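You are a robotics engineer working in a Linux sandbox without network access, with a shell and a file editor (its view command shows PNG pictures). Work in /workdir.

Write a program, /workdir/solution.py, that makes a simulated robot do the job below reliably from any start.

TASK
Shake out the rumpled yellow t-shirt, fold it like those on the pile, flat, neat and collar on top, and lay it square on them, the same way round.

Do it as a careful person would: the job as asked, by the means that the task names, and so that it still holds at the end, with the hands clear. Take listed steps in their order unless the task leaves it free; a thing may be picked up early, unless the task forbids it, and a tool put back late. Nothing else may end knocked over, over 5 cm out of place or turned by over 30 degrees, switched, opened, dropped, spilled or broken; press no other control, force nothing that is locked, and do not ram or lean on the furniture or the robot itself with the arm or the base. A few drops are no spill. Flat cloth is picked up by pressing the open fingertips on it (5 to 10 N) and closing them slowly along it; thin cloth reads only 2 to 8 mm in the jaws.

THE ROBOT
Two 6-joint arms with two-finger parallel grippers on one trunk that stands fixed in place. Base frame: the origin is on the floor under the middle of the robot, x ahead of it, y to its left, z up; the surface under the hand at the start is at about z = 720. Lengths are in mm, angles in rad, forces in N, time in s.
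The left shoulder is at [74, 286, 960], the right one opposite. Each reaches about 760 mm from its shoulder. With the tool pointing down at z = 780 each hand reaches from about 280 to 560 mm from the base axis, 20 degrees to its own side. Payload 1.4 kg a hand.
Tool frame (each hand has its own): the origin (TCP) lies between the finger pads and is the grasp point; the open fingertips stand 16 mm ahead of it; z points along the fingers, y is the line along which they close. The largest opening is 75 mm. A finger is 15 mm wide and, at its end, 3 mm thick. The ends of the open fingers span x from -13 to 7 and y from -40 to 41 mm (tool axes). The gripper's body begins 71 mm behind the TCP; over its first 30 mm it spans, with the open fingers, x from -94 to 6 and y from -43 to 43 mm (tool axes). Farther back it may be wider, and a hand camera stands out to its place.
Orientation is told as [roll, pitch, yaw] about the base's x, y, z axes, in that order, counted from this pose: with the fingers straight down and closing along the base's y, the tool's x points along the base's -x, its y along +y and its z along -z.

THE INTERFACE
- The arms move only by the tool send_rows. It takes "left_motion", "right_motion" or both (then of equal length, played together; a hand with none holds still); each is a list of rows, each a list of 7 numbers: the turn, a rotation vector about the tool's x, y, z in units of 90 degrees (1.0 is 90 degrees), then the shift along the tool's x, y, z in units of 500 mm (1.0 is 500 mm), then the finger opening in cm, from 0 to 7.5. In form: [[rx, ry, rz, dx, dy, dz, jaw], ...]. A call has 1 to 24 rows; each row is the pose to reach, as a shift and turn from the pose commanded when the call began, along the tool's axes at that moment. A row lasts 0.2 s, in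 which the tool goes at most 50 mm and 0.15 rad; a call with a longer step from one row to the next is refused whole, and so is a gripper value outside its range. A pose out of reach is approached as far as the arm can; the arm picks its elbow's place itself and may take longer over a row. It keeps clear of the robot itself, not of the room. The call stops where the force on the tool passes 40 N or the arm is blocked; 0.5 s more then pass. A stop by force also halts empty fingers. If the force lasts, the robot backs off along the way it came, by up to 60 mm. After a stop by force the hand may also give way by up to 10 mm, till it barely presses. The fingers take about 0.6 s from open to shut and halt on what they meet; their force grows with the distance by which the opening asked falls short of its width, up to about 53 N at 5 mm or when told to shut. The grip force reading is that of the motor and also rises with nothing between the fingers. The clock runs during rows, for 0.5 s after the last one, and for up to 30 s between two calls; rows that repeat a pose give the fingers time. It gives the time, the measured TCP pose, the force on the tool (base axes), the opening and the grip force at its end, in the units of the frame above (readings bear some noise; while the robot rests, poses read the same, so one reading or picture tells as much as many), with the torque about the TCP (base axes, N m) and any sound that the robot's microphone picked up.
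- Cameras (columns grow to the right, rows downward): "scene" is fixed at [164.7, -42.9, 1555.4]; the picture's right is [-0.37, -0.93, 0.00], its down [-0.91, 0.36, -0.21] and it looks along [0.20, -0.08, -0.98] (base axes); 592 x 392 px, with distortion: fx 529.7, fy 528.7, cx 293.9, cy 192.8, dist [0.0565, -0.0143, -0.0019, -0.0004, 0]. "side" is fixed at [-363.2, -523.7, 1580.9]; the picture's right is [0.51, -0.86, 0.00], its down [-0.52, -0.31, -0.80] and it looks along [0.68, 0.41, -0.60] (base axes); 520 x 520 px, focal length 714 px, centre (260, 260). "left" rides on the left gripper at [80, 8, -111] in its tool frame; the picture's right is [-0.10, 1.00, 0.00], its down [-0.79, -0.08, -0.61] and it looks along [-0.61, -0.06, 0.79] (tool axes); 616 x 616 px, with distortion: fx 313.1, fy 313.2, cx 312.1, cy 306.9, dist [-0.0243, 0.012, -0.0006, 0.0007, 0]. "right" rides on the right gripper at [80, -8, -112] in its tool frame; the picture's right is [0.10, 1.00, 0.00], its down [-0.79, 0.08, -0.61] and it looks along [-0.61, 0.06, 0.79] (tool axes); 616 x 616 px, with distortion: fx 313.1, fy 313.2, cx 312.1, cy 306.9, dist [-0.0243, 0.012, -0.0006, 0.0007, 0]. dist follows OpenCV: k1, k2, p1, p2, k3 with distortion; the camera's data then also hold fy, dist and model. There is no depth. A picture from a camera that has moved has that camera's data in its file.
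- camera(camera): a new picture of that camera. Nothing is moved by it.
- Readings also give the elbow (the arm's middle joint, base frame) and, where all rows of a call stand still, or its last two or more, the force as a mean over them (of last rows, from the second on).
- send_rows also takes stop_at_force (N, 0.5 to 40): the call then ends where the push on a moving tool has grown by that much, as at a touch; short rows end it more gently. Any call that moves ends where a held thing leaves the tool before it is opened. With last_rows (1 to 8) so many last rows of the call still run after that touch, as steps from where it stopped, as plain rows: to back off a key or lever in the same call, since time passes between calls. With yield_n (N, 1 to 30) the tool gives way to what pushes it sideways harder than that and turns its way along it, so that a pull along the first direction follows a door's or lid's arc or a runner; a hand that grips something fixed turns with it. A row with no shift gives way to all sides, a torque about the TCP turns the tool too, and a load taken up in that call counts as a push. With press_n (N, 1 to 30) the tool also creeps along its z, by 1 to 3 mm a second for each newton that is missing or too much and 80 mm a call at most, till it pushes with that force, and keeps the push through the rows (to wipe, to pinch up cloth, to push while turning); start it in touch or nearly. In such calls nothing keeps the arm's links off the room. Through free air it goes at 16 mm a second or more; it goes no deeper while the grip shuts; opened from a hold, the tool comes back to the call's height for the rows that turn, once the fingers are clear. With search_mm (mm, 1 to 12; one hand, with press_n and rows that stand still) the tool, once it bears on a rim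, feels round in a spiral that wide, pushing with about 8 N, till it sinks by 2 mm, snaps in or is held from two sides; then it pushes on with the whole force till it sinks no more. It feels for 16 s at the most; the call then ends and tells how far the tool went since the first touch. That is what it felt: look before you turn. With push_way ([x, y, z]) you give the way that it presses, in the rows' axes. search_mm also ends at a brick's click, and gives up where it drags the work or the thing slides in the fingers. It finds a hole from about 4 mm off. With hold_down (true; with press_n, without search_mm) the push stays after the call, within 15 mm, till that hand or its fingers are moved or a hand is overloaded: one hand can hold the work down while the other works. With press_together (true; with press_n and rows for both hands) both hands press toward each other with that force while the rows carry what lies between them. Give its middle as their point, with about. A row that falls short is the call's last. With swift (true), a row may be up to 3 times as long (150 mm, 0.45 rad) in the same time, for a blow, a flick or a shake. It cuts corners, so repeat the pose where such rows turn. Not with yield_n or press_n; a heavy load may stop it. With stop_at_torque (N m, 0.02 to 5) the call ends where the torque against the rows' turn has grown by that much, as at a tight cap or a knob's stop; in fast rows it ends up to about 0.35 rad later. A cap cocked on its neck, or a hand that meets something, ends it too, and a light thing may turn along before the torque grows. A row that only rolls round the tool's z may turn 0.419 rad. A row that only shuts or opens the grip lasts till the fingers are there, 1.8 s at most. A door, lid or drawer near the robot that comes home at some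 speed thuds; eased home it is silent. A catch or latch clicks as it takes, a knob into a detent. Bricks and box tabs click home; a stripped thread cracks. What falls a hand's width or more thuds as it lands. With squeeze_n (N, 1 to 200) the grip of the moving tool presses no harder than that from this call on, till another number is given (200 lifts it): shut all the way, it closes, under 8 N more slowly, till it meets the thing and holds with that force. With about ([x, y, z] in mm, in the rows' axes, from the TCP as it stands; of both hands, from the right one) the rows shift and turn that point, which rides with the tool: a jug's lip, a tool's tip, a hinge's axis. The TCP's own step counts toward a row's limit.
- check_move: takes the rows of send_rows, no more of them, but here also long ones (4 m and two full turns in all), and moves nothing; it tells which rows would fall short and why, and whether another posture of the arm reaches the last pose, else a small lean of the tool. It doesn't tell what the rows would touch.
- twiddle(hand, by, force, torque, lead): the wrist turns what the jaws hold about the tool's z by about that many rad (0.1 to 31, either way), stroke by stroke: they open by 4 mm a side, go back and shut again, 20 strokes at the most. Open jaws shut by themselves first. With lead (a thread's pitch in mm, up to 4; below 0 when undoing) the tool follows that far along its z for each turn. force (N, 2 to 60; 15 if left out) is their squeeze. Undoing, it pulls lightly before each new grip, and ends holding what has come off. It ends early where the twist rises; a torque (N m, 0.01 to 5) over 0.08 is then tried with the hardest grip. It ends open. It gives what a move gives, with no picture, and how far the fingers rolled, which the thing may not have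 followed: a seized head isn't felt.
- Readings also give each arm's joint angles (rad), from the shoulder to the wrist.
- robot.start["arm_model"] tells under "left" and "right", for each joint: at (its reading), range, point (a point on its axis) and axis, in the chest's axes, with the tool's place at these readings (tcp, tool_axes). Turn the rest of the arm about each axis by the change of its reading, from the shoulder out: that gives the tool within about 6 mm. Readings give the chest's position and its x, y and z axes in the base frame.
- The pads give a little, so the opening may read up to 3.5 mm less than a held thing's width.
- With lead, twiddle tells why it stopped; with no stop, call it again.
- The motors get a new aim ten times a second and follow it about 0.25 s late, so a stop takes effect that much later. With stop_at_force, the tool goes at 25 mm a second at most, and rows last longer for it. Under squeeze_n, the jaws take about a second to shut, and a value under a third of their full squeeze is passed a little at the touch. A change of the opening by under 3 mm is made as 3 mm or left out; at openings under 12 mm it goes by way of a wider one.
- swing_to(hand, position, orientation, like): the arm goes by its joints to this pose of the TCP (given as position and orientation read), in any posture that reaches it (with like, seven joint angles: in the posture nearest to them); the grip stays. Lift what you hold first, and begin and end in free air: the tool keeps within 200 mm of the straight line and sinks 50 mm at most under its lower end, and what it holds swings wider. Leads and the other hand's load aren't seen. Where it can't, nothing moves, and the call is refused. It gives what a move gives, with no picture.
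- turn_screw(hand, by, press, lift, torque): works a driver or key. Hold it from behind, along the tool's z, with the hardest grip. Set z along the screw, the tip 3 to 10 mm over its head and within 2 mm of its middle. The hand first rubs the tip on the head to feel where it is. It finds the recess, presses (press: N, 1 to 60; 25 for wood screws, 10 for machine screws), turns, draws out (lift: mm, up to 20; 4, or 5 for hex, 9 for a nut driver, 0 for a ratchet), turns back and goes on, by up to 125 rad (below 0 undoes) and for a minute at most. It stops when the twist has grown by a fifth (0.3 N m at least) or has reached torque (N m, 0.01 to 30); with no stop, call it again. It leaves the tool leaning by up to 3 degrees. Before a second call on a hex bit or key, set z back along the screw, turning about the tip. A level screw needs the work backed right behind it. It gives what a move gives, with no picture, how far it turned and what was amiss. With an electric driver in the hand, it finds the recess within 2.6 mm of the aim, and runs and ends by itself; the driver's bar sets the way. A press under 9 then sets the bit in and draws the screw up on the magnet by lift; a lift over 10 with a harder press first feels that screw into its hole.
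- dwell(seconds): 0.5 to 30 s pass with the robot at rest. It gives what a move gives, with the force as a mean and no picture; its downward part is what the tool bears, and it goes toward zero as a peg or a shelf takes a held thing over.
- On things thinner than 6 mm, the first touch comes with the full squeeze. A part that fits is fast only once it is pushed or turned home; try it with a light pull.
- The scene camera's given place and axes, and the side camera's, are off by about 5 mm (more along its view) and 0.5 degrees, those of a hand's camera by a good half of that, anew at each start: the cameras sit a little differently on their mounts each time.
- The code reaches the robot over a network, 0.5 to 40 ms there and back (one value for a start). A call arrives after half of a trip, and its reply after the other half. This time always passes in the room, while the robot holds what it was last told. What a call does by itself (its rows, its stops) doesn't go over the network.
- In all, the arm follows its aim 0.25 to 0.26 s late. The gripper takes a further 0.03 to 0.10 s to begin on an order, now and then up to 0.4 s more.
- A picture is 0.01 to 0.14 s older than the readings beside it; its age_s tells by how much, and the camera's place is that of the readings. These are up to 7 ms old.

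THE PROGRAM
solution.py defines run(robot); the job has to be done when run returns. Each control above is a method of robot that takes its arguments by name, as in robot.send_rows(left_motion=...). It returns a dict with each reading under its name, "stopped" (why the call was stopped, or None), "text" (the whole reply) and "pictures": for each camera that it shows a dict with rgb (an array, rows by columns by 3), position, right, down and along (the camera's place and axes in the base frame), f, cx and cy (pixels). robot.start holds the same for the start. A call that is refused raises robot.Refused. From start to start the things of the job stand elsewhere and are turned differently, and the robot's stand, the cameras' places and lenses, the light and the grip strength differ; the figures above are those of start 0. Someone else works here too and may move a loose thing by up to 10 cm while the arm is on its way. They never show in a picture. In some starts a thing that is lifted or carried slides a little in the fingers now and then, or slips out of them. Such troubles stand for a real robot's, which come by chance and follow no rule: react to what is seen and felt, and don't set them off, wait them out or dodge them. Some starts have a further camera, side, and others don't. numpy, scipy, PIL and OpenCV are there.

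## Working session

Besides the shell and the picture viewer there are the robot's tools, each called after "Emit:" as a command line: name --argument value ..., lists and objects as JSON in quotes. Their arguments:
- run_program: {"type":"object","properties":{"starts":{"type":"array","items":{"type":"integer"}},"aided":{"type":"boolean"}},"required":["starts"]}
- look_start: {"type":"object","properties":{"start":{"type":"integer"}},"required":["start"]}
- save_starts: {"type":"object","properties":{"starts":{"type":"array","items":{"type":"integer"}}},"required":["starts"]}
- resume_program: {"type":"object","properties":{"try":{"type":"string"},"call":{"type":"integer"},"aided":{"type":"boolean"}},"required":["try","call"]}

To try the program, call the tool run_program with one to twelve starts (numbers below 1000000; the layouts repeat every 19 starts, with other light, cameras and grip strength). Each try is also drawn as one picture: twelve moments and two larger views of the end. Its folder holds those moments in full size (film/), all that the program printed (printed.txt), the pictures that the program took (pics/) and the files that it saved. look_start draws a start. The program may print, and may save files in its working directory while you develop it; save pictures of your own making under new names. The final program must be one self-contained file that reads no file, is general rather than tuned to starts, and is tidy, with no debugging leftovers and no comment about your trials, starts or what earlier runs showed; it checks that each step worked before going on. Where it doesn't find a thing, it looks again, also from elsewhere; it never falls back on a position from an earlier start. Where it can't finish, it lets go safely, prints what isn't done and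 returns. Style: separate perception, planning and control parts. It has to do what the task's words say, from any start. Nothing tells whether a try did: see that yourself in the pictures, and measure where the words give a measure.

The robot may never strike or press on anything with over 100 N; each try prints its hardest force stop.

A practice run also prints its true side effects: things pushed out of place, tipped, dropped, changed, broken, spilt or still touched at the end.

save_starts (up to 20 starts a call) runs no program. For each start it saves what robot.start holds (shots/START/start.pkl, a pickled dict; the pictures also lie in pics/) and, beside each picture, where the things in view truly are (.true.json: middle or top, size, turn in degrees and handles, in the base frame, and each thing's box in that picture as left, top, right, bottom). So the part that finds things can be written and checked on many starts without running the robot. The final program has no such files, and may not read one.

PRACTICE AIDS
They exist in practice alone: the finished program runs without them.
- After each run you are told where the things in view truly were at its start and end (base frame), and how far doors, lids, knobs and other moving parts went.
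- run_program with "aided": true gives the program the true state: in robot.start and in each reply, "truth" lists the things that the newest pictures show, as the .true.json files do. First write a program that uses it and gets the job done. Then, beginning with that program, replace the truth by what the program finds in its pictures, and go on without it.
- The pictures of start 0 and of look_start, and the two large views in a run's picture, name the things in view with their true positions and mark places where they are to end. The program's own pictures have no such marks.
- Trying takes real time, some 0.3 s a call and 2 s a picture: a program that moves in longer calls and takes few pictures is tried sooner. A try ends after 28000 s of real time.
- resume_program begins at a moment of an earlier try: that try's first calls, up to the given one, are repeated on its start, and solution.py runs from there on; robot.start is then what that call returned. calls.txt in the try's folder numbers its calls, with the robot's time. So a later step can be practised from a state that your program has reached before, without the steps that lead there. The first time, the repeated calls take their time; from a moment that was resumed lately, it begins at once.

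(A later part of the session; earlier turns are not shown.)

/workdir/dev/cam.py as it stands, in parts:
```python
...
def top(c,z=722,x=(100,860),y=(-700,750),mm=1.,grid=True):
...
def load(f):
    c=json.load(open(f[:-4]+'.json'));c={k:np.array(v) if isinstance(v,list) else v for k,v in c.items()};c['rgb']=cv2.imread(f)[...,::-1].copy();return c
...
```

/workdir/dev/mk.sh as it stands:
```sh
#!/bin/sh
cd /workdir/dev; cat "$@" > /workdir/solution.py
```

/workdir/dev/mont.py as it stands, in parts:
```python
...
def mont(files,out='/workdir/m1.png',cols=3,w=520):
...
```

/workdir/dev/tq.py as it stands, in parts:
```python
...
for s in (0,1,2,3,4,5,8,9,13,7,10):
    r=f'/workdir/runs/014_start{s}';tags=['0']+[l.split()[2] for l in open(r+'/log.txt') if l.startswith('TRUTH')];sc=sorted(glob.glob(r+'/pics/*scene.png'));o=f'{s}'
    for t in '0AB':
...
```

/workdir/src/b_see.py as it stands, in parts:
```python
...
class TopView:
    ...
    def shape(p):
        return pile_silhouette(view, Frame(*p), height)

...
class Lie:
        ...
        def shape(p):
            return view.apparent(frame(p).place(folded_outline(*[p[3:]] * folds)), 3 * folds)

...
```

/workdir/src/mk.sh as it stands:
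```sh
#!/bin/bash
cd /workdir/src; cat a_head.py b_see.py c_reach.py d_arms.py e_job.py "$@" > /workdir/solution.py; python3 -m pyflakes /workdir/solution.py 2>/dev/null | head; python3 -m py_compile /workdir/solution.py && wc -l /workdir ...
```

```bash
cd /workdir; cat src/e_job.py src/z_dev.py; cat dev/v.py; cat mk.sh
```

```text
# ---------------------------------------------------------- planning: the job

FOLD_AT_HEM, FOLD_AT_NECK = 90, 88
FIRST_FOLD_Y = 170
NEAREST_X, FARTHEST_X = 255, 612
HALF_LINE_U = 215
SWING_X, SWING_HEIGHT = 600, 120
PILE_X = 364
SPLAY = 28


class Job:
    def __init__(self, robot):
        self.arms = Arms(robot)
        self.home = self.pile = None
        self.hem_x = 205

    # Looking

    def find_pile(self):
        """Looks for the pile with the right hand's camera, from one place after another."""
        near = [] if self.pile is None else [self.pile.origin + [-40, -30]]
        for xy in near + [(330, -420), (330, -280), (420, -520), (450, -330), (330, -120)]:
            self.arms.move({"right": [(point(xy, 165), -20, (0, 0))]})
            view = self.arms.look("right")
            fits = [(*fit_pile(view, patch), flower_place(view, patch, PILE_HEIGHT)) for patch in view.large_patches()]
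            piles = [pile for pile, misfit, seen, flower in fits if misfit < 0.1 and seen > 0.4 and abs(pile.yaw) < 35
                     and flower is not None and np.linalg.norm(pile.local(flower)) < 45]
            if piles:
                self.pile = min(piles, key=lambda pile: pile.origin[1])
                return
        raise Failed("the pile was not found")

    def see_shirt(self):
        """The scene's view with the hands aside, and the shirt's cloth in it."""
        self.arms.park()
        view = self.arms.look()
        patches = [patch for patch in view.large_patches()
                   if np.linalg.norm(view.points(patch, 30).mean(0) - self.pile.origin) > 150]
        if not patches:
            raise Failed("the shirt was not found")
        return view, max(patches, key=np.count_nonzero)

    def approach(self, cloth, hand, *where, **how):
        """Brings a hand over its pinch; tells whether the shirt still lies as it was seen."""
        self.arms.hover(hand, *where, **how)
        return not has_moved(cloth, self.arms.look())

    # Folding the sides

    def draw_nearer(self, lie, cloth):
        """Draws a shirt that lies too far out towards the robot by its hem."""
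        arms, shirt = self.arms, lie.frame
        if not self.approach(cloth, "right", shirt.at(42, -100), shirt.yaw, opening=38):
            return
        for hand in HANDS[::-1]:
            arms.pinch(hand, shirt.at(42, 100 * SIDE[hand]), shirt.yaw, opening=38, retreat=6 * shirt.axes[0])
        goal = Frame(self.hem_x, np.clip(shirt.origin[1], -60, 40), 0)
        arms.move({hand: [(point(goal.place(shirt.local(arms.state(hand)[0][:2])), 16), 0, (0, 0))] for hand in HANDS}, step=20)
        arms.let_go(HANDS, (0, 0))

    def take_fold_line(self, lie, cloth, side, at_hem, at_neck):
        """Pinches both ends of a side's fold line: the hand of that side takes the far end."""
        arms, shirt = self.arms, lie.frame
        far, near = HANDS[::side]
        u_near = max(45, NEAREST_X - shirt.at(0, side * at_hem)[0])
        while u_near < 120 and not arms.can_reach(near, point(shirt.at(u_near, side * at_hem), 2), shirt.yaw, (0, 0)):
            u_near += 8
        u_far = min(400, FARTHEST_X - shirt.at(0, side * at_neck)[0])
        if not self.approach(cloth, near, shirt.at(u_near, side * at_hem), shirt.yaw):
            return None
        arms.pinch(near, shirt.at(u_near, side * at_hem), shirt.yaw, retreat=6 * shirt.axes[0])
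        tip, yaw, _ = arms.state(near)
        arms.move({near: [(point(tip[:2], 16), yaw, (0, -30 * side))]}, step=30)
        arms.pinch(far, shirt.at(u_far, side * at_neck), shirt.yaw, retreat=-6 * shirt.axes[0])
        return {hand: shirt.local(arms.state(hand)[0][:2]) for hand in HANDS}

    def carry_fold_line(self, grips, stages, step):
        """Moves the held fold line through stages of (shirt frame, shift to the left, height)."""
        leans = {hand: self.leans[hand] for hand in HANDS}
        self.arms.move({hand: [(point(shirt.place(grips[hand] + [0, shift]), height), shirt.yaw, leans[hand])
                               for shirt, shift, height in stages] for hand in HANDS}, step=step)

    def release_fold_line(self, shirt, side):
        arms, outward = self.arms, side * shirt.axes[1]
        for hand in HANDS[::side]:
            tip, yaw, lean = arms.state(hand)
            arms.move({hand: [(tip + np.r_[4 * outward, -3], yaw, (lean[0], 12 * side))]})
            arms.let_go([hand], outward)

    def shake_and_fold_left(self, lie, cloth):
        """Lifts the shirt by its left fold line, shakes it out and lays it down with that side under."""
        grips = self.take_fold_line(lie, cloth, 1, FOLD_AT_HEM, FOLD_AT_NECK)
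        if grips is None:
            return
        self.leans = {hand: self.arms.state(hand)[2] for hand in HANDS}
        shirt, goal = lie.frame, Frame(self.hem_x, FIRST_FOLD_Y - FOLD_AT_HEM, 0)
        hang = min(shirt.at(220)[1] - goal.origin[1] - 150, -215)
        shake = [(goal, hang + 30, 220), (goal, hang, 195)] * 3
        self.carry_fold_line(grips, [(shirt, -30, 100), (shirt, -110, 195), (goal, hang, 205)] + shake, 40)
        self.carry_fold_line(grips, [(goal, hang + 20, 170), (goal, -34, 35), (goal, -4, 20)], 30)
        self.release_fold_line(goal, 1)

    def fold_right(self, lie, cloth):
        """Lifts the right fold line until that side hangs free, and lays it back with that side under."""
        at_hem = FOLD_AT_HEM + 0.6 * (FOLD_AT_HEM + 3 - lie.fold_at(45))
        at_neck = FOLD_AT_NECK + 0.6 * (FOLD_AT_NECK + 3 - lie.fold_at(400))
        grips = self.take_fold_line(lie, cloth, -1, at_hem, at_neck)
        if grips is None:
            return
        self.leans = {hand: self.arms.state(hand)[2] for hand in HANDS}
        shirt = lie.frame
        self.carry_fold_line(grips, [(shirt, 25, 80), (shirt, 80, 138), (shirt, 115, 158)], 40)
        self.carry_fold_line(grips, [(shirt, 55, 85), (shirt, 20, 40), (shirt, 4, 20)], 30)
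        self.release_fold_line(shirt, -1)

    # Sliding the pile

    def pushing_pose(self, pile, way, offset, gap, height):
        """The right hand's pose beside the pile, for a push to the left (way 1) or right (way -1)."""
        return point(pile.at(offset, -way * (PILE_WIDTH / 2 + 7 + gap)), height), pile.yaw - 90 * way, (0, 0)

    def sight_pile(self, way, offset, height):
        """Measures the pile from close by, with the hand over the place where it pushes."""
        for _ in range(3):
            self.arms.move({"right": [self.pushing_pose(self.pile, way, offset, 25, 100)]})
            view = self.arms.look("right")
            pile, misfit, seen = fit_pile(view, view.patch_near(self.pile.origin), height, self.pile)
            if misfit > 0.2 or seen < 0.12:
                raise Failed("the pile was not seen from close by")
            off, self.pile = np.linalg.norm(pile.origin - self.pile.origin), pile
            if off < 30:
                return

    def slide_pile(self, goal, height=PILE_HEIGHT):
        """Pushes the pile sideways to the goal with the open fingers, along a line through its middle."""
        def course():
            ahead, aside = self.pile.local(goal.origin)
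            return int(np.sign(aside)), np.clip(-PILE_WIDTH / 2 * ahead / abs(aside), -55, 55)

        arms = self.arms
        arms.jaw["right"] = 75
        self.sight_pile(*course(), height)
        start, (way, offset) = self.pile, course()
        arms.move({"right": [self.pushing_pose(start, way, offset, 22, z) for z in (90, 11)]}, step=40)
        arms.move({"right": [self.pushing_pose(pile, way, offset, 0, 11) for pile in (start, goal)]}, step=20)
        self.pile = goal
        arms.move({"right": [self.pushing_pose(goal, way, offset, 25, z) for z in (11, 100)]}, step=40)
        return start

    def fetch_pile(self, lie):
        """Slides the pile up to the strip, where both hands reach it."""
        beside = min(lie.frame.at(u, -lie.fold_at(u))[1] for u in (50, 290)) - PILE_WIDTH / 2 - 28
        for _ in range(2):
            if self.pile.origin[1] < beside - 45:
                start = self.slide_pile(Frame(PILE_X, beside, 0))
                self.home = self.home or start
            self.arms.park()
            view = self.arms.look()
            self.pile, misfit, seen = fit_pile(view, view.patch_near(self.pile.at(0, -40)), expected=self.pile)
            if misfit < 0.12 and seen > 0.3 and self.pile.origin[1] > beside - 45:
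                return
            self.find_pile()
        raise Failed("the pile could not be slid up to the shirt")

    def return_pile(self, height):
        """Slides the pile back to where it stood."""
        for _ in range(3):
            self.slide_pile(self.home, height)
            self.sight_pile(-1, 0, height)
            if np.linalg.norm(self.pile.origin - self.home.origin) < 35:
                self.home = None
                return
        raise Failed("the pile is not back in its place")

    # The last fold

    def fold_onto_pile(self, lie, cloth):
        """Takes the strip at its half line and draws it over the pile's far edge."""
        arms, pile = self.arms, self.pile
        line = lie.frame.moved(HALF_LINE_U + lie.flower[0] - FLOWER_U)
        spread = max(lie.fold_at(HALF_LINE_U) - 32, 52)
        where = {hand: (line.at(0, SIDE[hand] * spread), line.yaw - 90 * SIDE[hand], SIDE[hand] * SPLAY * line.axes[1])
                 for hand in HANDS}
        if not self.approach(cloth, "left", *where["left"], opening=55, height=8):
            return False
        for hand in HANDS:
            arms.pinch(hand, *where[hand], opening=55, height=8, retreat=-5 * SIDE[hand] * line.axes[1])
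        grips = {hand: (0, line.local(arms.state(hand)[0][:2])[1]) for hand in HANDS}

        def carry(stages, step):
            arms.move({hand: [(point(frame.place(grips[hand]), height), frame.yaw - 90 * SIDE[hand],
                               SIDE[hand] * SPLAY * frame.axes[1]) for frame, height in stages] for hand in HANDS}, step=step)

        lift = np.clip(SWING_HEIGHT + pile.origin[0] - PILE_X - 8, SWING_HEIGHT, SWING_HEIGHT + 40)
        behind = pile.moved(SWING_X - pile.origin[0])
        out = line.moved(SWING_X - line.origin[0])
        carry([(line.moved(40), 0.6 * lift), (line.moved(110), lift), (out, lift), (behind.moved(0, -20), lift)], 30)
        carry([(behind.moved(-70, -8), lift), (pile.moved(20), 112), (pile.moved(-45), 85)], 25)
        arms.look()
        carry([(pile.moved(-75), 76), (pile.moved(23 - PILE_LENGTH / 2), 70)], 20)
        arms.let_go(HANDS, -pile.axes[0])
        return True

    # The whole

    def advance(self):
        """Does the step that the shirt's state calls for; tells whether the shirt is on the pile."""
        view, cloth = self.see_shirt()
        lie = read_lie(view, cloth)
        if lie is None:
            raise Failed("the shirt is rumpled")
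        if lie.folds == 0:
            self.hem_x = np.clip(table_edge(view) - 10, 205, 238)
            if lie.frame.origin[0] > self.hem_x + 35:
                self.draw_nearer(lie, cloth)
            else:
                self.shake_and_fold_left(lie, cloth)
        elif lie.folds == 1:
            self.fold_right(lie, cloth)
        else:
            self.fetch_pile(lie)
            return self.fold_onto_pile(lie, cloth)
        return False

    def do(self):
        self.arms.park()
        self.find_pile()
        for _ in range(7):
            if self.advance():
                break
        self.arms.look()
        self.return_pile(PILE_HEIGHT + 20)
        self.arms.park()


def run(robot):
    job = Job(robot)
    try:
        job.do()
    except Failed as trouble:
        print("Not done:", trouble)
        job.arms.withdraw()


# ======================= development harness (not part of the final program)
import builtins, time, traceback, functools
_log = open('log.txt', 'w'); _T0 = time.time(); _N = [0]; _STEP = ['start']
def log(*a):
    s = ' '.join(' '.join(str(x) for x in a).replace('. ', ' ').replace('.]', ']').split()).replace('[ ', '[')
    builtins.print(s, file=_log); _log.flush()
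def print(*a): builtins.print(*a); log('PRINT', *a)
Frame.__repr__ = lambda s: f'F({s.origin[0]:.0f},{s.origin[1]:.0f},{s.yaw:.1f})'
if 'Lie' in globals(): Lie.__repr__ = lambda s: f'Lie{s.folds} {s.frame} {s.fold_distances.round()} m{s.misfit:.3f} fl{s.flower.round()}'
class _Robot:
    def __init__(s, r): s._r = r; s.start = r.start; s.Refused = r.Refused
    def __getattr__(s, k):
        f = getattr(s._r, k)
        def g(**a):
            r = f(**a); _N[0] += 1
            if k == 'camera':
                t = r.get('truth') or []
                sh = [x for x in t if x['name'] == 'yellow t-shirt']; pl = [x for x in t if x['name'].startswith('folded')]
                log('PIC', _N[0], a['camera'], _STEP[-1], *(str([v for q, v in x.items() if q in ('centre', 'top_z', 'own_corners', 'neck', 'yaw')]).replace('.0', '').replace(', ', ',') for x in sh + pl))
            elif k == 'check_move':
                if 'short' in r['text']: log('  chk', r['text'][:140])
            else:
                ex = [l for l in r['text'].split('\n') if not l.startswith(('left_', 'right_', 'chest', 'time', 'left joints', 'right joints', 'stops so far'))]
                if ex: log('  !', _N[0], ' '.join(ex).replace('hand out of reach, approached as far as the arm can', '')[:200])
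            return r
        return g
def _say(s, tag, hs=HANDS):
    l = s.reply; o = f"  [{_N[0]}] t={l['time']:.0f} {tag}"
    for h in hs:
        c, y, ln = s.state(h)
        o += f" |{h[0]} {s.tip(h).round()} y{y:.0f} l{ln.round()} d{(s.tip(h)-c).round()} F{np.round(l[h+'_wrist_force'])} w{l[h+'_grip_width']} {l[h+'_finger_force']:.0f}"
    log(o)
def _after(cls, name, fn):
    f = getattr(cls, name)
    def g(s, *a, **k):
        r = f(s, *a, **k); fn(s, r, *a, **k); return r
    setattr(cls, name, g)
_after(Arms, 'press', lambda s, r, h, *a: _say(s, 'press', [h]))
_after(Arms, 'rise', lambda s, r, h, *a: _say(s, 'rose', [h]))
_after(Arms, 'move', lambda s, r, ways, **k: _say(s, 'mv') if len(ways) == 2 and s.holding else None)
def _step(name):
    f = getattr(Job, name)
    def g(s, *a, **k):
        _STEP.append(name); log('>', _N[0], name, *[x for x in a if not isinstance(x, (np.ndarray, TopView, dict, list))], 'real', round(time.time() - _T0))
        try: return f(s, *a, **k)
        except Failed as e: log('FAILED', name, e); raise
        finally: _STEP.pop()
    setattr(Job, name, g)
for _n in list(vars(Job)):
    if not _n.startswith('_') and _n not in ('pushing_pose', 'carry_fold_line', 'approach', 'advance', 'do', 'take_fold_line', 'release_fold_line', 'carry'): _step(_n)
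def _logged(name, fmt):
    f = globals()[name]
    def g(*a, **k):
        r = f(*a, **k); log('  =', name, fmt(r)); return r
    globals()[name] = g
_logged('fit_pile', lambda r: f'{r[0]} m{r[1]:.3f} s{r[2]:.2f}'); _logged('read_lie', str); _logged('has_moved', str)
_run = run
def run(robot):
    if 'setup' in globals(): setup(robot)
    try: _run(_Robot(robot))
    except Exception: log(traceback.format_exc()); raise
    r = _Robot(robot); _STEP.append('end')
    for c in robot.start['pictures']:
        if c in ('scene', 'side'): r.camera(camera=c)
import sys,glob
from cam import *
from mont import mont
# v.py run cols w [idx patterns]: scene pictures are rectified
import os;Y=eval(os.environ.get("Y","(-600,350)"))
run=sys.argv[1];cols=int(sys.argv[2]);w=int(sys.argv[3]);ims=[]
for r in sorted(glob.glob(f'/workdir/runs/{run}')):
  fs=sorted(glob.glob(r+'/pics/*.png'))
  sel=[]
  for p in sys.argv[4:] or ['']:
    if ':' in p:
        k,i=p.split(':');l=[f for f in fs if k in f.split('/')[-1]]
        try: sel+=[l[int(j)] for j in i.split(',')]
        except IndexError: pass
    else: sel+=[f for f in fs if p in f.split('/')[-1]]
  for f in sel:
    if 'scene' in f:
        im=top(load(f),y=Y,x=(130,780),mm=(Y[1]-Y[0])/w,grid=w>300)
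    else: im=cv2.imread(f)
    cv2.putText(im,r.split('start')[-1]+' '+f.split('/')[-1][:-4],(40,im.shape[0]-8),0,.55*im.shape[1]/w,(255,255,255),2)
    ims.append(im)
mont(ims,cols=cols,w=w)cat: mk.sh: No such file or directory
```

```bash
cd /workdir; ls src dev; cat src/mk.sh; cat dev/cam.py dev/mont.py; cat runs/015_start114/log.txt | cut -c1-330; ls runs/015_start114/ runs/015_start114/pics
```

```text
dev:
cam.py
cam0.py
e1.py
e10.py
e2.py
e3.py
e4.py
e5.py
e6.py
e7.py
e8.py
e9.py
kin.py
lib0.py
lib1.py
lib2.py
lib3.py
mk.sh
mont.py
t1.py
tm.py
tp.py
tq.py
u3.py
u4.py
v.py
w.py

src:
a_head.py
b_see.py
c_reach.py
d_arms.py
e_job.py
fake.py
mk.sh
z_dev.py
#!/bin/bash
cd /workdir/src; cat a_head.py b_see.py c_reach.py d_arms.py e_job.py "$@" > /workdir/solution.py; python3 -m pyflakes /workdir/solution.py 2>/dev/null | head; python3 -m py_compile /workdir/solution.py && wc -l /workdir/solution.py
import numpy as np,cv2
def project(c,P):
    d=np.asarray(P,float)-c['position'];z=d@c['along'];z=np.where(z>1,z,np.nan);x=d@c['right']/z;y=d@c['down']/z
    k=c.get('dist',np.zeros(5));r=x*x+y*y;s=1+k[0]*r+k[1]*r*r+k[4]*r**3
    s=np.where(r<2.2,s,np.nan)
    u=x*s+2*k[2]*x*y+k[3]*(r+2*x*x);v=y*s+k[2]*(r+2*y*y)+2*k[3]*x*y
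    return np.stack([u*c['f']+c['cx'],v*c.get('fy',c['f'])+c['cy']],-1)
def top(c,z=722,x=(100,860),y=(-700,750),mm=1.,grid=True):
    X,Y=np.meshgrid(np.arange(x[1],x[0],-mm),np.arange(y[1],y[0],-mm),indexing='ij')
    uv=np.nan_to_num(project(c,np.stack([X,Y,X*0+z],-1)),nan=-10).astype(np.float32)
    im=cv2.remap(np.ascontiguousarray(c['rgb'][...,::-1]),uv[...,0],uv[...,1],cv2.INTER_LINEAR)
    if grid:
        for a in range(int(np.ceil(x[0]/100)*100),x[1],100):
            r=int((x[1]-a)/mm);cv2.putText(im,str(a),(0,r),0,.4,(0,0,255),1)
            for b in range(int(np.ceil(y[0]/100)*100),y[1],100):
                k=int((y[1]-b)/mm);cv2.drawMarker(im,(k,r),(0,0,255),0,7);cv2.putText(im,str(b),(k-10,12),0,.4,(0,0,255),1)
    return im
import json,glob
def load(f):
    c=json.load(open(f[:-4]+'.json'));c={k:np.array(v) if isinstance(v,list) else v for k,v in c.items()};c['rgb']=cv2.imread(f)[...,::-1].copy();return c
def pics(run,kind='scene'): return sorted(glob.glob(f'/workdir/runs/{run}/pics/*{kind}.png'))
import sys,cv2,numpy as np,glob
def mont(files,out='/workdir/m1.png',cols=3,w=520):
    ims=[]
    for f in files:
        i=cv2.imread(f) if isinstance(f,str) else f
        i=cv2.resize(i,(w,int(round(w*i.shape[0]/i.shape[1]))),interpolation=cv2.INTER_AREA)
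        if isinstance(f,str):cv2.putText(i,f.split('/')[-1][:-4],(5,16),0,.55,(0,0,255),2)
        ims.append(i)
    rows=[]
    for r in range(0,len(ims),cols):
        g=ims[r:r+cols];H=max(i.shape[0] for i in g);row=np.zeros((H,w*cols,3),np.uint8)
        for k,i in enumerate(g):row[:i.shape[0],k*w:(k+1)*w]=i
        rows.append(row)
    cv2.imwrite(out,np.vstack(rows))
if __name__=='__main__':
    d=sys.argv[1];cols=int(sys.argv[2]);w=int(sys.argv[3]);fs=[]
    for p in sys.argv[4:]: fs+=sorted(glob.glob(f'/workdir/runs/{d}*/pics/{p}*.png'))
    mont(fs,cols=cols,w=w)
> 1 find_pile real 2
PIC 3 right find_pile [[422,-74,722],728,[[198,102,722],[183,-230,722],[525,-332,723],[548,172,723]],[625,-84,722]] [[371,-488,751],-89] [[369,-485,730],-91]
= fit_pile F(360,-490,0.7) m0.057 s0.78
= fit_pile F(447,-189,-27.5) m0.096 s0.64
> 3 see_shirt real 5
PIC 4 scene see_shirt [[422,-74,722],728,[[198,102,722],[183,-230,722],[525,-332,723],[548,172,723]],[625,-84,722]] [[371,-488,751],-89] [[369,-485,730],-91]
= read_lie Lie0 F(197,-52,-2.9) [] m0.000 fl[307 0]
> 4 shake_and_fold_left Lie0 F(197,-52,-2.9) [] m0.000 fl[307 0] real 6
PIC 7 scene shake_and_fold_left [[422,-74,722],728,[[198,102,722],[183,-230,722],[525,-332,723],[548,172,723]],[625,-84,722]]
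= has_moved False
[9] t=9 press |r [256 35 724] y-3 l[6 -0] d[1 0 -0] F[-1 -1 6] w50.1 0
[11] t=15 rose |r [255 35 732] y-3 l[6 -0] d[0 0 -2] F[1 1 -1] w3.2 23
[16] t=23 press |l [610 11 727] y-3 l[-31 2] d[9 -5 3] F[-2 0 5] w50.1 0
[18] t=26 rose |l [608 12 728] y-3 l[-31 2] d[8 -4 -2] F[2 -2 1] w2.3 52
[19] t=30 mv |l [603 -123 908] y0 l[-55 16] d[-2 2 -7] F[-4 4 -1] w2.3 51 |r [260 -126 914] y-0 l[6 -26] d[1 -3 -1] F[1 0 -0] w3.2 23
[20] t=33 mv |l [605 162 735] y-0 l[-31 2] d[0 -2 -5] F[2 -1 -0] w2.3 52 |r [259 165 741] y-0 l[6 -26] d[0 -1 1] F[-1 -1 0] w3.2 23
> 26 see_shirt real 509
PIC 27 scene see_shirt [[426,52,724],741,[[204,146,722],[190,-72,733],[533,-179,723],[543,42,721]],[624,71,722]] [[371,-488,751],-89] [[369,-485,730],-91]
= read_lie Lie1 F(204,102,-3.3) [102 104] m0.009 fl[304 -2]
> 27 fold_right Lie1 F(204,102,-3.3) [102 104] m0.009 fl[304 -2] real 511
PIC 30 scene fold_right [[426,52,724],741,[[204,146,722],[190,-72,733],[533,-179,723],[543,42,721]],[624,71,722]] [[371,-488,751],-89] [[369,-485,730],-91]
= has_moved False
[32] t=49 press |l [257 12 723] y-3 l[6 -0] d[2 -2 -1] F[0 1 8] w50.3 0
[34] t=56 rose |l [254 11 730] y-3 l[6 -0] d[-1 -3 -2] F[2 0 -2] w3.6 15
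[39] t=64 press |r [609 3 724] y-3 l[-35 2] d[10 5 -0] F[-2 -1 5] w50.3 0
[41] t=70 rose |r [606 1 726] y-3 l[-35 2] d[7 3 -2] F[2 2 1] w4.2 13
[42] t=72 mv |l [261 129 876] y-3 l[8 30] d[-0 1 -2] F[-0 1 -1] w3.5 14 |r [604 110 864] y-3 l[-51 -14] d[-2 -3 -14] F[2 1 0] w4.2 13
[43] t=74 mv |l [255 19 741] y-3 l[8 30] d[-0 1 1] F[-0 -0 0] w3.5 14 |r [600 4 737] y-3 l[-35 2] d[1 1 -3] F[-4 -3 1] w4.2 12
> 49 see_shirt real 939
PIC 50 scene see_shirt [[426,77,728],746,[[204,144,722],[197,37,722],[531,50,725],[543,32,721]],[618,50,722]] [[371,-488,751],-89] [[369,-485,730],-91]
= read_lie Lie2 F(201,105,-4.0) [93 89] m0.043 fl[310 -12]
> 50 fetch_pile Lie2 F(201,105,-4.0) [93 89] m0.043 fl[310 -12] real 942
> 50 slide_pile F(364,-127,0.0) real 942
> 50 sight_pile 1 -2.2139038388000882 42 real 942
PIC 52 right sight_pile [[426,77,728],746,[[204,144,722],[197,37,722],[531,50,725],[543,32,721]],[618,50,722]] [[371,-488,751],-89] [[369,-485,730],-91]
= fit_pile F(357,-486,6.1) m0.021 s0.29
PIC 57 scene fetch_pile [[426,77,728],746,[[204,144,722],[197,37,722],[531,50,725],[543,32,721]],[618,50,722]] [[360,-132,751],-85] [[362,-135,730],-88]
= fit_pile F(360,-120,4.3) m0.065 s0.88
> 57 fold_onto_pile Lie2 F(201,105,-4.0) [93 89] m0.043 fl[310 -12] real 966
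PIC 59 scene fold_onto_pile [[426,77,728],746,[[204,144,722],[197,37,722],[531,50,725],[543,32,721]],[618,50,722]] [[360,-132,751],-85] [[362,-135,730],-88]
= has_moved False
[61] t=103 press |l [426 148 724] y-94 l[2 28] d[5 -1 -4] F[-0 -0 6] w54.3 0
[63] t=106 rose |l [422 147 736] y-94 l[2 28] d[1 -2 -2] F[2 0 -1] w5.7 40
[66] t=112 press |r [417 35 727] y86 l[-2 -28] d[5 3 -1] F[-0 -1 6] w54.9 0
[68] t=118 rose |r [414 35 732] y86 l[-2 -28] d[1 3 -2] F[-1 0 0] w6.8 9
[69] t=122 mv |l [591 -64 840] y-86 l[-20 36] d[-5 -1 0] F[-4 3 -0] w5.6 39 |r [605 -181 840] y94 l[-8 -28] d[-0 -0 -0] F[-5 0 -1] w6.6 9
[70] t=125 mv |l [313 -65 804] y-86 l[-2 28] d[2 -0 -1] F[1 -1 0] w5.6 39 |r [324 -182 805] y94 l[2 -28] d[4 -1 -0] F[3 -0 0] w6.6 8
PIC 71 scene fold_onto_pile [[390,-121,776],827,[[461,-24,746],[500,-140,743],[419,-139,773],[435,-144,771]],[492,-137,758]] [[360,-132,751],-85] [[362,-135,730],-88]
[72] t=127 mv |l [267 -69 789] y-86 l[-2 28] d[2 -1 -1] F[1 -0 1] w5.6 39 |r [278 -185 791] y94 l[2 -28] d[5 0 1] F[1 -0 -0] w6.6 8
PIC 75 scene start [[348,-124,772],797,[[427,-20,761],[469,-142,772],[379,-142,773],[395,-147,771]],[456,-138,773]] [[360,-132,751],-85] [[362,-135,730],-88]
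> 75 return_pile 62 real 1271
> 75 slide_pile F(357,-486,6.1) 62 real 1271
> 75 sight_pile -1 8.092425716579795 62 real 1271
PIC 77 right sight_pile [[348,-124,772],797,[[427,-20,761],[469,-142,772],[379,-142,773],[395,-147,771]],[456,-138,773]] [[360,-132,751],-85] [[362,-135,730],-88]
= fit_pile F(341,-129,9.0) m0.004 s0.30
> 80 sight_pile -1 0 62 real 1387
PIC 82 right sight_pile [[373,-472,772],798,[[451,-367,762],[495,-488,771],[404,-489,773],[420,-494,771]],[481,-484,774]] [[385,-479,751],-84] [[386,-470,730],-86]
= fit_pile F(382,-476,8.5) m0.027 s0.34
PIC 84 scene end [[373,-472,772],798,[[451,-367,762],[495,-488,771],[404,-489,773],[420,-494,771]],[481,-484,774]] [[385,-479,751],-84] [[386,-470,730],-86]
PIC 85 side end [[373,-472,772],798,[[451,-367,762],[495,-488,771],[404,-489,773],[420,-494,771]],[481,-484,774]] [[385,-479,751],-84] [[386,-470,730],-86]
runs/015_start114/:
calls.txt
film
film.png
log.txt
pics
printed.txt
solution.py

runs/015_start114/pics:
000_left.json
000_left.png
000_right.json
000_right.png
000_scene.json
000_scene.png
000_side.json
000_side.png
003_right.json
003_right.png
004_scene.json
004_scene.png
007_scene.json
007_scene.png
033_scene.json
033_scene.png
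036_scene.json
036_scene.png
062_scene.json
062_scene.png
064_right.json
064_right.png
070_scene.json
070_scene.png
072_scene.json
072_scene.png
087_scene.json
087_scene.png
091_scene.json
091_scene.png
093_right.json
093_right.png
099_right.json
099_right.png
101_scene.json
101_scene.png
102_side.json
102_side.png
```

```bash
cd /workdir/dev; cat > fin.py <<'E'
import sys,glob
from cam import *
from mont import mont
# fin.py run : scene picture index list, rectified at pile height round the pile
run=sys.argv[1];cols=int(sys.argv[2]);w=int(sys.argv[3]);idx=[int(i) for i in sys.argv[4].split(',')];ims=[]
import os;Y=eval(os.environ.get("Y","(-330,50)"))
for r in sorted(glob.glob(f'/workdir/runs/{run}')):
  fs=sorted(glob.glob(r+'/pics/*scene.png'))
  for i in idx:
    try:f=fs[i]
    except IndexError: continue
    im=top(load(f),z=765,y=Y,x=(180,580),mm=(Y[1]-Y[0])/w,grid=True)
    cv2.putText(im,r.split('start')[-1]+' '+f.split('/')[-1][:3],(40,im.shape[0]-8),0,.55,(255,255,255),2);ims.append(im)
mont(ims,cols=cols,w=w)
E
python3 fin.py '015_*' 4 380 -2; cp ../m1.png ../m2.png;  Y="(-330,330)" python3 v.py '015_*' 4 380 scene:3
```

```text
(no output)
```

View /workdir/m2.png

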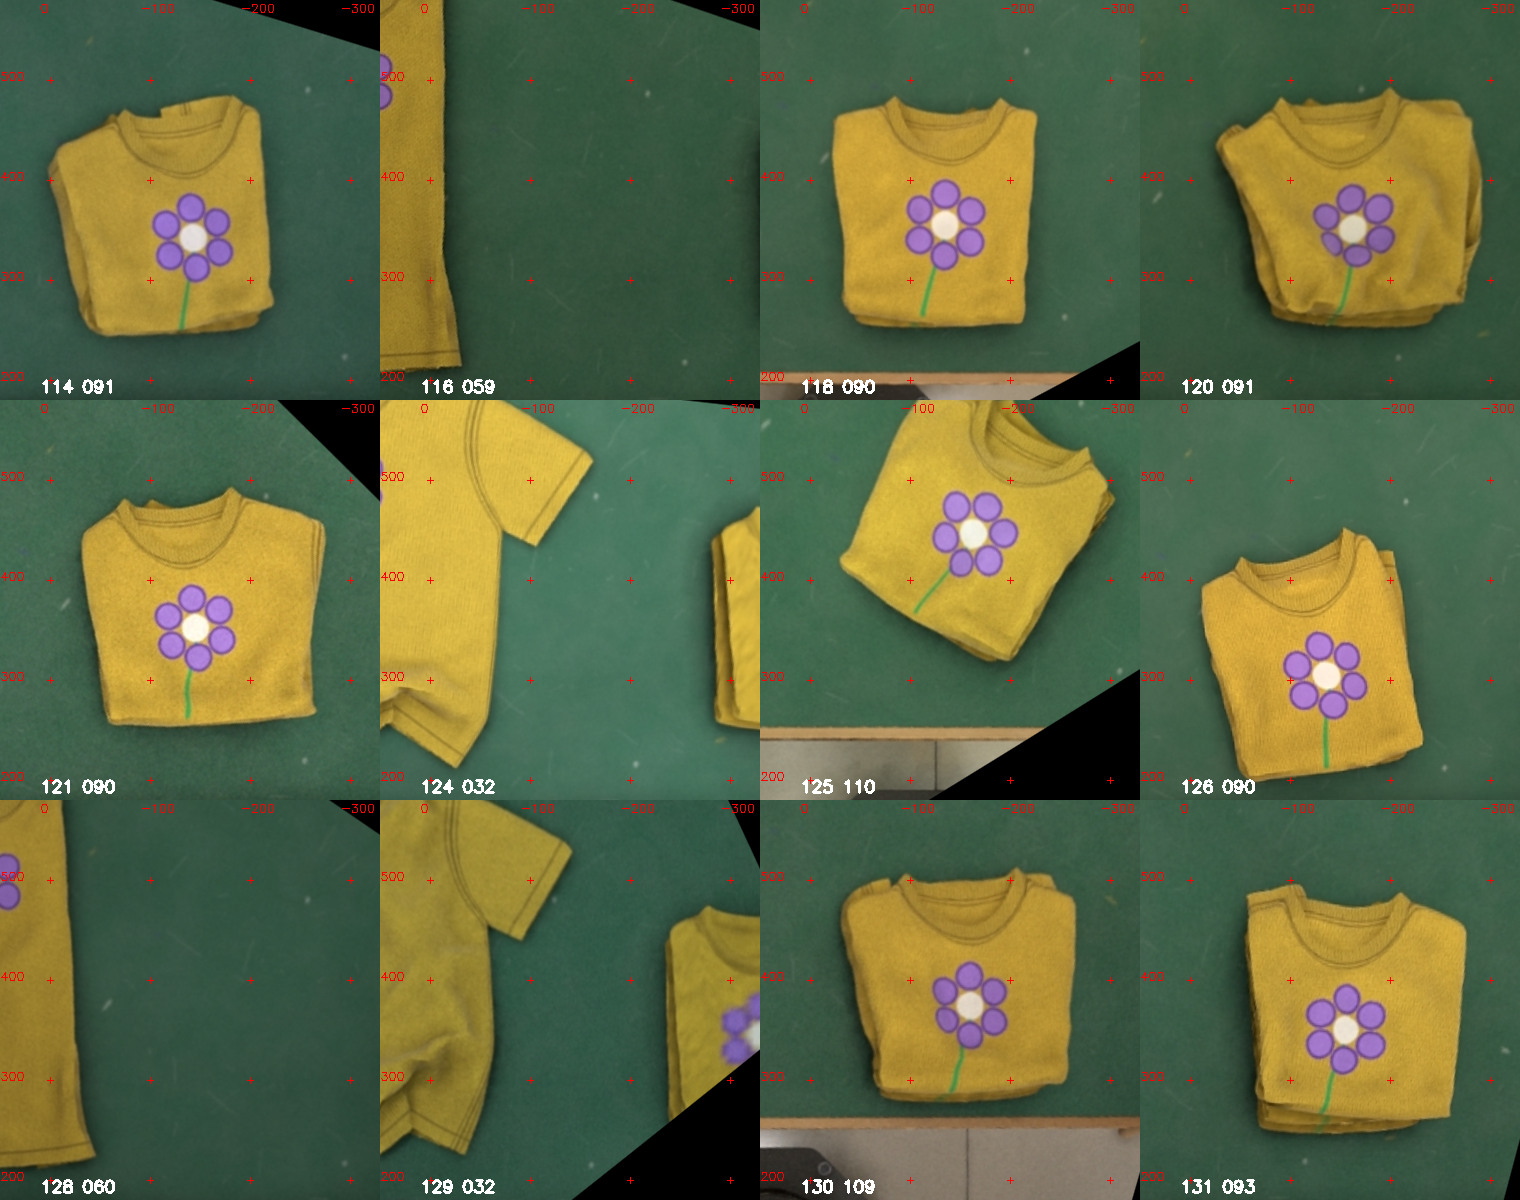

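View /workdir/m1.png

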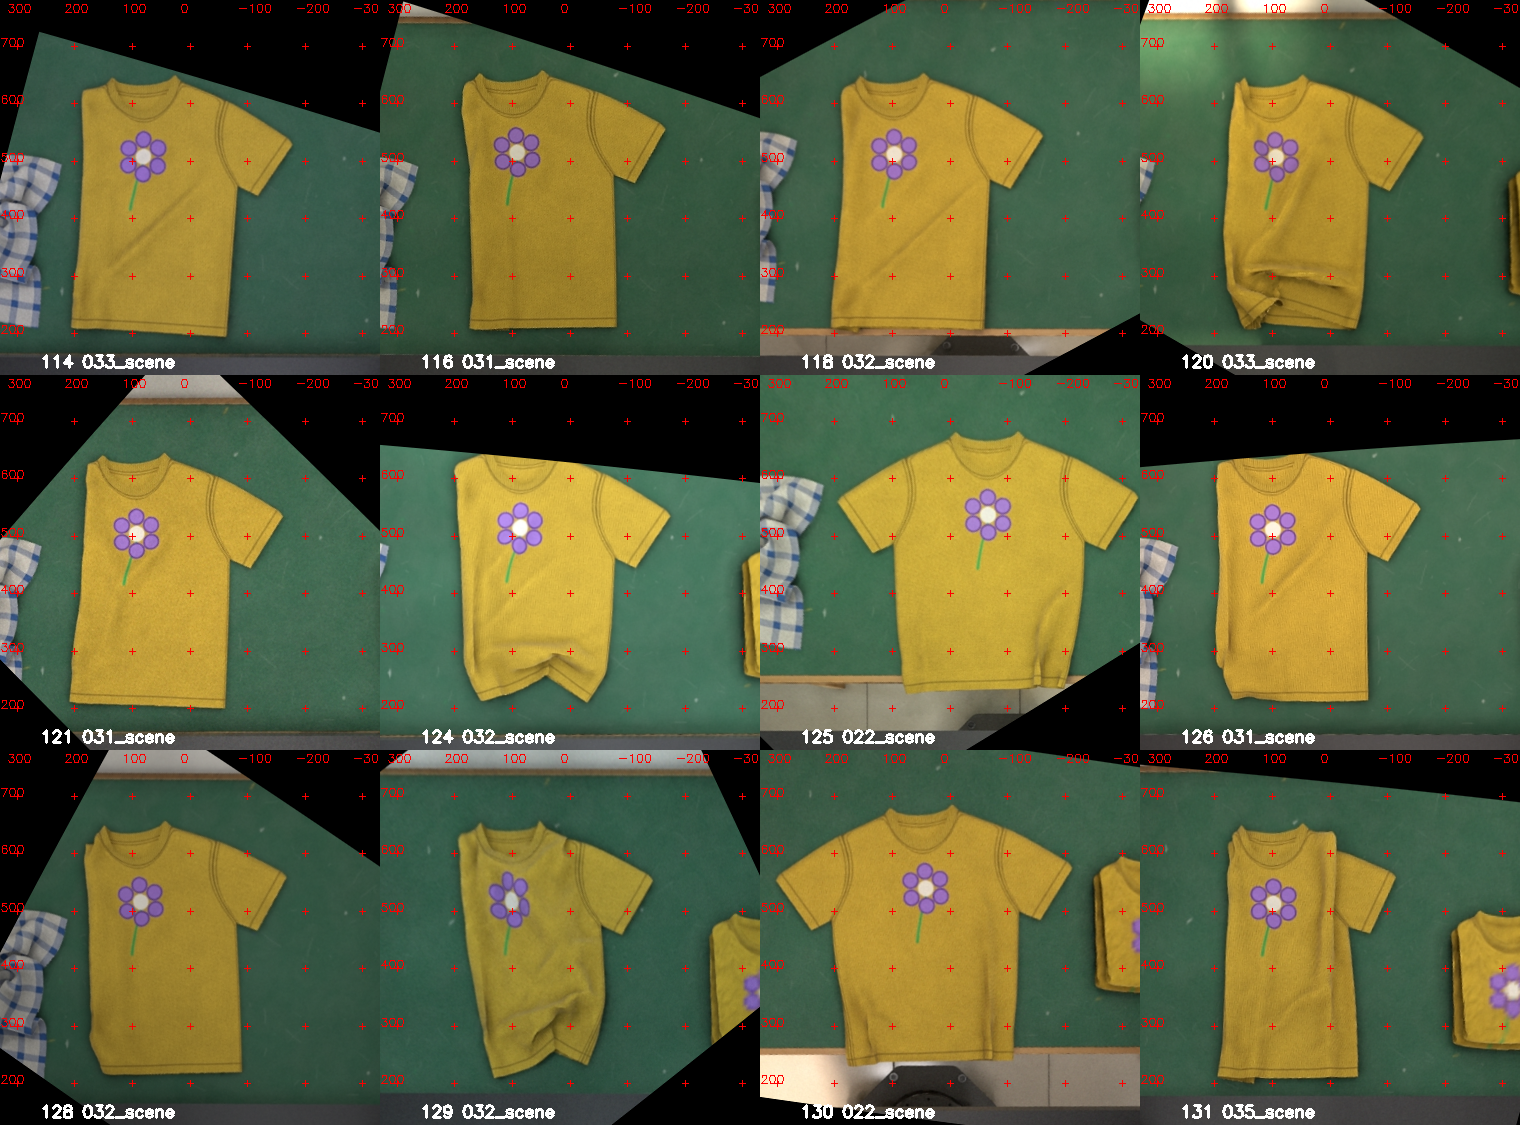

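```bash
cd /workdir/runs; for s in 116 128; do echo "== $s"; grep -v '^PIC.*scene' 015_start$s/log.txt | sed -n '/fetch_pile/,$p' | cut -c1-260 | sed 's/\[\[4[0-9][0-9],.*\]\] \[\[/ [[/' ; done; for s in 118 120 121 125 126 130 131; do echo "== $s"; sed -n '/fetch_pile/,$p' 015_start$s/log.txt | grep -E '^PIC|fit_pile|slide_pile|!' | sed -E 's/^(PIC [0-9]+ [a-z]+ [a-z_]+) \[\[[^]]*\],[0-9]+,\[\[.*\]\],\[[^]]*\]\]/\1/' | cut -c1-140; done
```

```text
== 116
> 49 fetch_pile Lie2 F(206,74,0.9) [90 92] m0.028 fl[308 2] real 923
> 49 slide_pile F(364,-138,0.0) real 923
> 49 sight_pile 1 -2.1833145719839626 42 real 923
PIC 51 right sight_pile  [[371,-438,751],-89] [[369,-435,730],-91]
= fit_pile F(348,-457,9.3) m0.026 s0.27
! 53 stopped in row 17 (right hand): the force on the tool passed its limit at 40 N (the readings are from after the stop); the commanded pose is now the measured one
FAILED slide_pile the arms were stopped: stopped in row 17 (right hand): the force on the tool passed its limit at 40 N (the readings are from after the stop); the commanded pose is now the measured one
FAILED fetch_pile the arms were stopped: stopped in row 17 (right hand): the force on the tool passed its limit at 40 N (the readings are from after the stop); the commanded pose is now the measured one
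PRINT Not done: the arms were stopped: stopped in row 17 (right hand): the force on the tool passed its limit at 40 N (the readings are from after the stop); the commanded pose is now the measured one
PIC 57 side end  [[397,-219,751],-91] [[386,-229,730],-90]
== 128
> 50 fetch_pile Lie2 F(209,60,3.1) [94 91] m0.050 fl[307 -4] real 907
> 50 slide_pile F(364,-153,0.0) real 907
> 50 sight_pile 1 2.6399779594762887 42 real 907
PIC 52 right sight_pile  [[371,-488,751],-89] [[369,-485,730],-91]
= fit_pile F(362,-507,6.9) m0.021 s0.34
! 54 stopped in row 20 (right hand): the force on the tool passed its limit at 40 N (the readings are from after the stop); the commanded pose is now the measured one
FAILED slide_pile the arms were stopped: stopped in row 20 (right hand): the force on the tool passed its limit at 40 N (the readings are from after the stop); the commanded pose is now the measured one
FAILED fetch_pile the arms were stopped: stopped in row 20 (right hand): the force on the tool passed its limit at 40 N (the readings are from after the stop); the commanded pose is now the measured one
PRINT Not done: the arms were stopped: stopped in row 20 (right hand): the force on the tool passed its limit at 40 N (the readings are from after the stop); the commanded pose is now the measured one
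PIC 58 side end  [[356,-198,751],-87] [[354,-201,730],-88]
== 118
> 50 slide_pile F(364,-120,0.0) real 852
PIC 52 right sight_pile [[421,-438,751],-89] [[419,-435,730],-91]
= fit_pile F(404,-441,7.7) m0.021 s0.29
PIC 57 scene fetch_pile [[378,-125,751],-86] [[378,-131,730],-89]
= fit_pile F(373,-121,2.7) m0.059 s0.90
PIC 59 scene fold_onto_pile [[378,-125,751],-86] [[378,-131,730],-89]
PIC 71 scene fold_onto_pile [[367,-126,751],-88] [[376,-131,730],-90]
PIC 75 scene start [[367,-126,751],-88] [[376,-131,730],-90]
> 75 slide_pile F(404,-441,7.7) 62 real 1235
PIC 77 right sight_pile [[367,-126,751],-88] [[376,-131,730],-90]
= fit_pile F(364,-128,5.9) m0.016 s0.31
PIC 82 right sight_pile [[421,-421,751],-84] [[429,-413,730],-83]
= fit_pile F(425,-422,7.9) m0.029 s0.37
PIC 84 scene end [[421,-421,751],-84] [[429,-413,730],-83]
PIC 85 side end [[421,-421,751],-84] [[429,-413,730],-83]
== 120
> 50 slide_pile F(364,-156,0.0) real 973
PIC 52 right sight_pile [[371,-388,751],-89] [[369,-385,730],-91]
= fit_pile F(348,-381,12.9) m0.013 s0.30
PIC 57 scene fetch_pile [[370,-165,751],-90] [[367,-170,730],-92]
= fit_pile F(374,-172,-1.8) m0.066 s0.89
PIC 59 scene fold_onto_pile [[370,-165,751],-90] [[367,-170,730],-92]
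PIC 71 scene fold_onto_pile [[368,-165,751],-90] [[367,-170,730],-92]
PIC 75 scene start [[368,-165,751],-90] [[367,-170,730],-92]
> 75 slide_pile F(348,-381,12.9) 62 real 1332
PIC 77 right sight_pile [[368,-165,751],-90] [[367,-170,730],-92]
= fit_pile F(362,-150,17.7) m0.006 s0.44
PIC 82 right sight_pile [[383,-377,751],-84] [[384,-362,730],-86]
= fit_pile F(390,-356,20.2) m0.025 s0.35
PIC 84 right sight_pile [[383,-377,751],-84] [[384,-362,730],-86]
= fit_pile F(384,-360,21.5) m0.016 s0.33
> 84 slide_pile F(348,-381,12.9) 62 real 1434
PIC 86 right sight_pile [[383,-377,751],-84] [[384,-362,730],-86]
= fit_pile F(380,-363,21.9) m0.000 s0.30
PIC 91 right sight_pile [[382,-381,751],-83] [[382,-365,730],-85]
= fit_pile F(387,-361,21.7) m0.029 s0.35
PIC 93 right sight_pile [[382,-381,751],-83] [[382,-365,730],-85]
= fit_pile F(386,-362,23.0) m0.019 s0.33
> 93 slide_pile F(348,-381,12.9) 62 real 1471
PIC 95 right sight_pile [[382,-381,751],-83] [[382,-365,730],-85]
= fit_pile F(380,-366,23.1) m0.001 s0.30
PIC 100 right sight_pile [[382,-383,751],-83] [[382,-367,730],-85]
= fit_pile F(387,-363,21.7) m0.028 s0.34
PIC 102 right sight_pile [[382,-383,751],-83] [[382,-367,730],-85]
= fit_pile F(379,-367,22.0) m0.019 s0.33
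PIC 104 scene end [[382,-383,751],-83] [[382,-367,730],-85]
PIC 105 side end [[382,-383,751],-83] [[382,-367,730],-85]
== 121
> 49 slide_pile F(364,-144,0.0) real 853
PIC 51 right sight_pile [[371,-438,751],-89] [[369,-435,730],-91]
= fit_pile F(355,-428,8.0) m0.017 s0.29
PIC 56 scene fetch_pile [[378,-154,751],-90] [[377,-158,730],-92]
= fit_pile F(373,-153,-1.2) m0.090 s0.87
PIC 58 scene fold_onto_pile [[378,-154,751],-90] [[377,-158,730],-92]
PIC 70 scene fold_onto_pile [[378,-154,751],-90] [[377,-158,730],-92]
PIC 74 scene start [[378,-154,751],-90] [[377,-158,730],-92]
> 74 slide_pile F(355,-428,8.0) 62 real 1266
PIC 76 right sight_pile [[378,-154,751],-90] [[377,-158,730],-92]
= fit_pile F(361,-148,4.6) m0.002 s0.39
PIC 81 right sight_pile [[417,-384,730],-60] [[430,-414,751],-62]
= fit_pile F(394,-414,34.4) m0.026 s0.34
PIC 83 right sight_pile [[417,-384,730],-60] [[430,-414,751],-62]
= fit_pile F(400,-410,33.5) m0.041 s0.33
> 83 slide_pile F(355,-428,8.0) 62 real 1399
PIC 85 right sight_pile [[430,-414,751],-62] [[417,-384,730],-60]
= fit_pile F(413,-429,27.9) m0.004 s0.35
PIC 90 right sight_pile [[416,-384,730],-62] [[417,-407,751],-73]
= fit_pile F(380,-403,18.6) m0.054 s0.40
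PIC 92 right sight_pile [[416,-384,730],-62] [[417,-407,751],-73]
= fit_pile F(399,-396,18.7) m0.028 s0.33
> 92 slide_pile F(355,-428,8.0) 62 real 1478
PIC 94 right sight_pile [[416,-384,730],-62] [[417,-407,751],-73]
= fit_pile F(392,-398,20.9) m0.000 s0.33
PIC 99 right sight_pile [[422,-403,730],-63] [[423,-427,751],-74]
= fit_pile F(404,-419,15.9) m0.036 s0.32
PIC 101 right sight_pile [[422,-403,730],-63] [[423,-427,751],-74]
= fit_pile F(390,-420,19.3) m0.025 s0.36
PIC 104 scene end [[423,-427,751],-74] [[422,-403,730],-63]
PIC 105 side end [[423,-427,751],-74] [[422,-403,730],-63]
== 125
> 65 slide_pile F(364,-133,0.0) real 1038
PIC 67 right sight_pile [[471,-488,751],-89] [[469,-485,730],-91]
= fit_pile F(431,-502,19.9) m0.002 s0.32
PIC 69 right sight_pile [[471,-488,751],-89] [[469,-485,730],-91]
= fit_pile F(428,-502,18.1) m0.002 s0.21
PIC 74 scene fetch_pile [[469,-179,751],-122] [[460,-177,730],-125]
= fit_pile F(461,-172,-31.5) m0.042 s0.92
PIC 76 scene fold_onto_pile [[469,-179,751],-122] [[460,-177,730],-125]
PIC 88 scene fold_onto_pile [[469,-183,751],-126] [[460,-177,730],-126]
PIC 92 scene start [[469,-183,751],-126] [[460,-177,730],-126]
> 92 slide_pile F(428,-502,18.1) 62 real 1460
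PIC 94 right sight_pile [[469,-183,751],-126] [[460,-177,730],-126]
= fit_pile F(486,-167,-18.7) m0.017 s0.33
PIC 99 right sight_pile [[441,-504,751],-80] [[434,-495,730],-81]
= fit_pile F(430,-493,26.0) m0.009 s0.35
PIC 101 scene end [[441,-504,751],-80] [[434,-495,730],-81]
PIC 102 side end [[441,-504,751],-80] [[434,-495,730],-81]
== 126
> 49 slide_pile F(364,-121,0.0) real 1078
PIC 51 right sight_pile [[371,-438,751],-89] [[369,-435,730],-91]
= fit_pile F(385,-436,4.4) m0.021 s0.31
PIC 56 scene fetch_pile [[330,-125,751],-79] [[332,-125,730],-83]
= fit_pile F(318,-121,11.2) m0.062 s0.90
PIC 58 scene fold_onto_pile [[330,-125,751],-79] [[332,-125,730],-83]
PIC 70 scene fold_onto_pile [[330,-125,751],-79] [[332,-125,730],-83]
PIC 74 scene start [[329,-125,751],-79] [[332,-125,730],-83]
> 74 slide_pile F(385,-436,4.4) 62 real 1411
PIC 76 right sight_pile [[329,-125,751],-79] [[332,-125,730],-83]
= fit_pile F(299,-136,9.6) m0.001 s0.28
PIC 81 right sight_pile [[427,-411,751],-77] [[425,-401,730],-79]
= fit_pile F(403,-421,9.8) m0.037 s0.35
PIC 83 scene end [[427,-411,751],-77] [[425,-401,730],-79]
PIC 84 side end [[427,-411,751],-77] [[425,-401,730],-79]
== 130
> 65 slide_pile F(364,-145,0.0) real 1115
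PIC 67 right sight_pile [[471,-338,751],-89] [[469,-335,730],-91]
= fit_pile F(459,-349,6.8) m0.000 s0.26
PIC 72 scene fetch_pile [[391,-153,751],-87] [[395,-154,730],-88]
= fit_pile F(392,-153,1.8) m0.078 s0.87
PIC 74 scene fold_onto_pile [[391,-153,751],-87] [[395,-154,730],-88]
PIC 86 scene fold_onto_pile [[391,-153,751],-87] [[395,-154,730],-88]
PIC 90 scene start [[391,-153,751],-87] [[395,-154,730],-88]
> 90 slide_pile F(459,-349,6.8) 62 real 1509
PIC 92 right sight_pile [[391,-153,751],-87] [[395,-154,730],-88]
= fit_pile F(383,-136,9.7) m0.004 s0.38
PIC 97 right sight_pile [[464,-339,751],-86] [[464,-333,730],-85]
= fit_pile F(472,-328,9.0) m0.028 s0.39
PIC 99 scene end [[464,-339,751],-86] [[464,-333,730],-85]
PIC 100 side end [[464,-339,751],-86] [[464,-333,730],-85]
== 131
> 52 slide_pile F(364,-139,0.0) real 848
PIC 54 right sight_pile [[371,-288,751],-89] [[369,-285,730],-91]
= fit_pile F(351,-291,9.5) m0.022 s0.28
PIC 59 scene fetch_pile [[365,-143,751],-87] [[366,-145,730],-88]
= fit_pile F(367,-154,1.7) m0.079 s0.88
PIC 61 scene fold_onto_pile [[365,-143,751],-87] [[366,-145,730],-88]
PIC 73 scene fold_onto_pile [[365,-143,751],-87] [[366,-145,730],-88]
PIC 77 scene start [[365,-143,751],-86] [[366,-145,730],-88]
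> 77 slide_pile F(351,-291,9.5) 62 real 1231
PIC 79 right sight_pile [[365,-143,751],-86] [[366,-145,730],-88]
= fit_pile F(373,-142,3.0) m0.011 s0.39
PIC 84 right sight_pile [[357,-275,751],-82] [[358,-270,730],-83]
= fit_pile F(367,-278,6.5) m0.010 s0.36
PIC 86 scene end [[357,-275,751],-82] [[358,-270,730],-83]
PIC 87 side end [[357,-275,751],-82] [[358,-270,730],-83]
```

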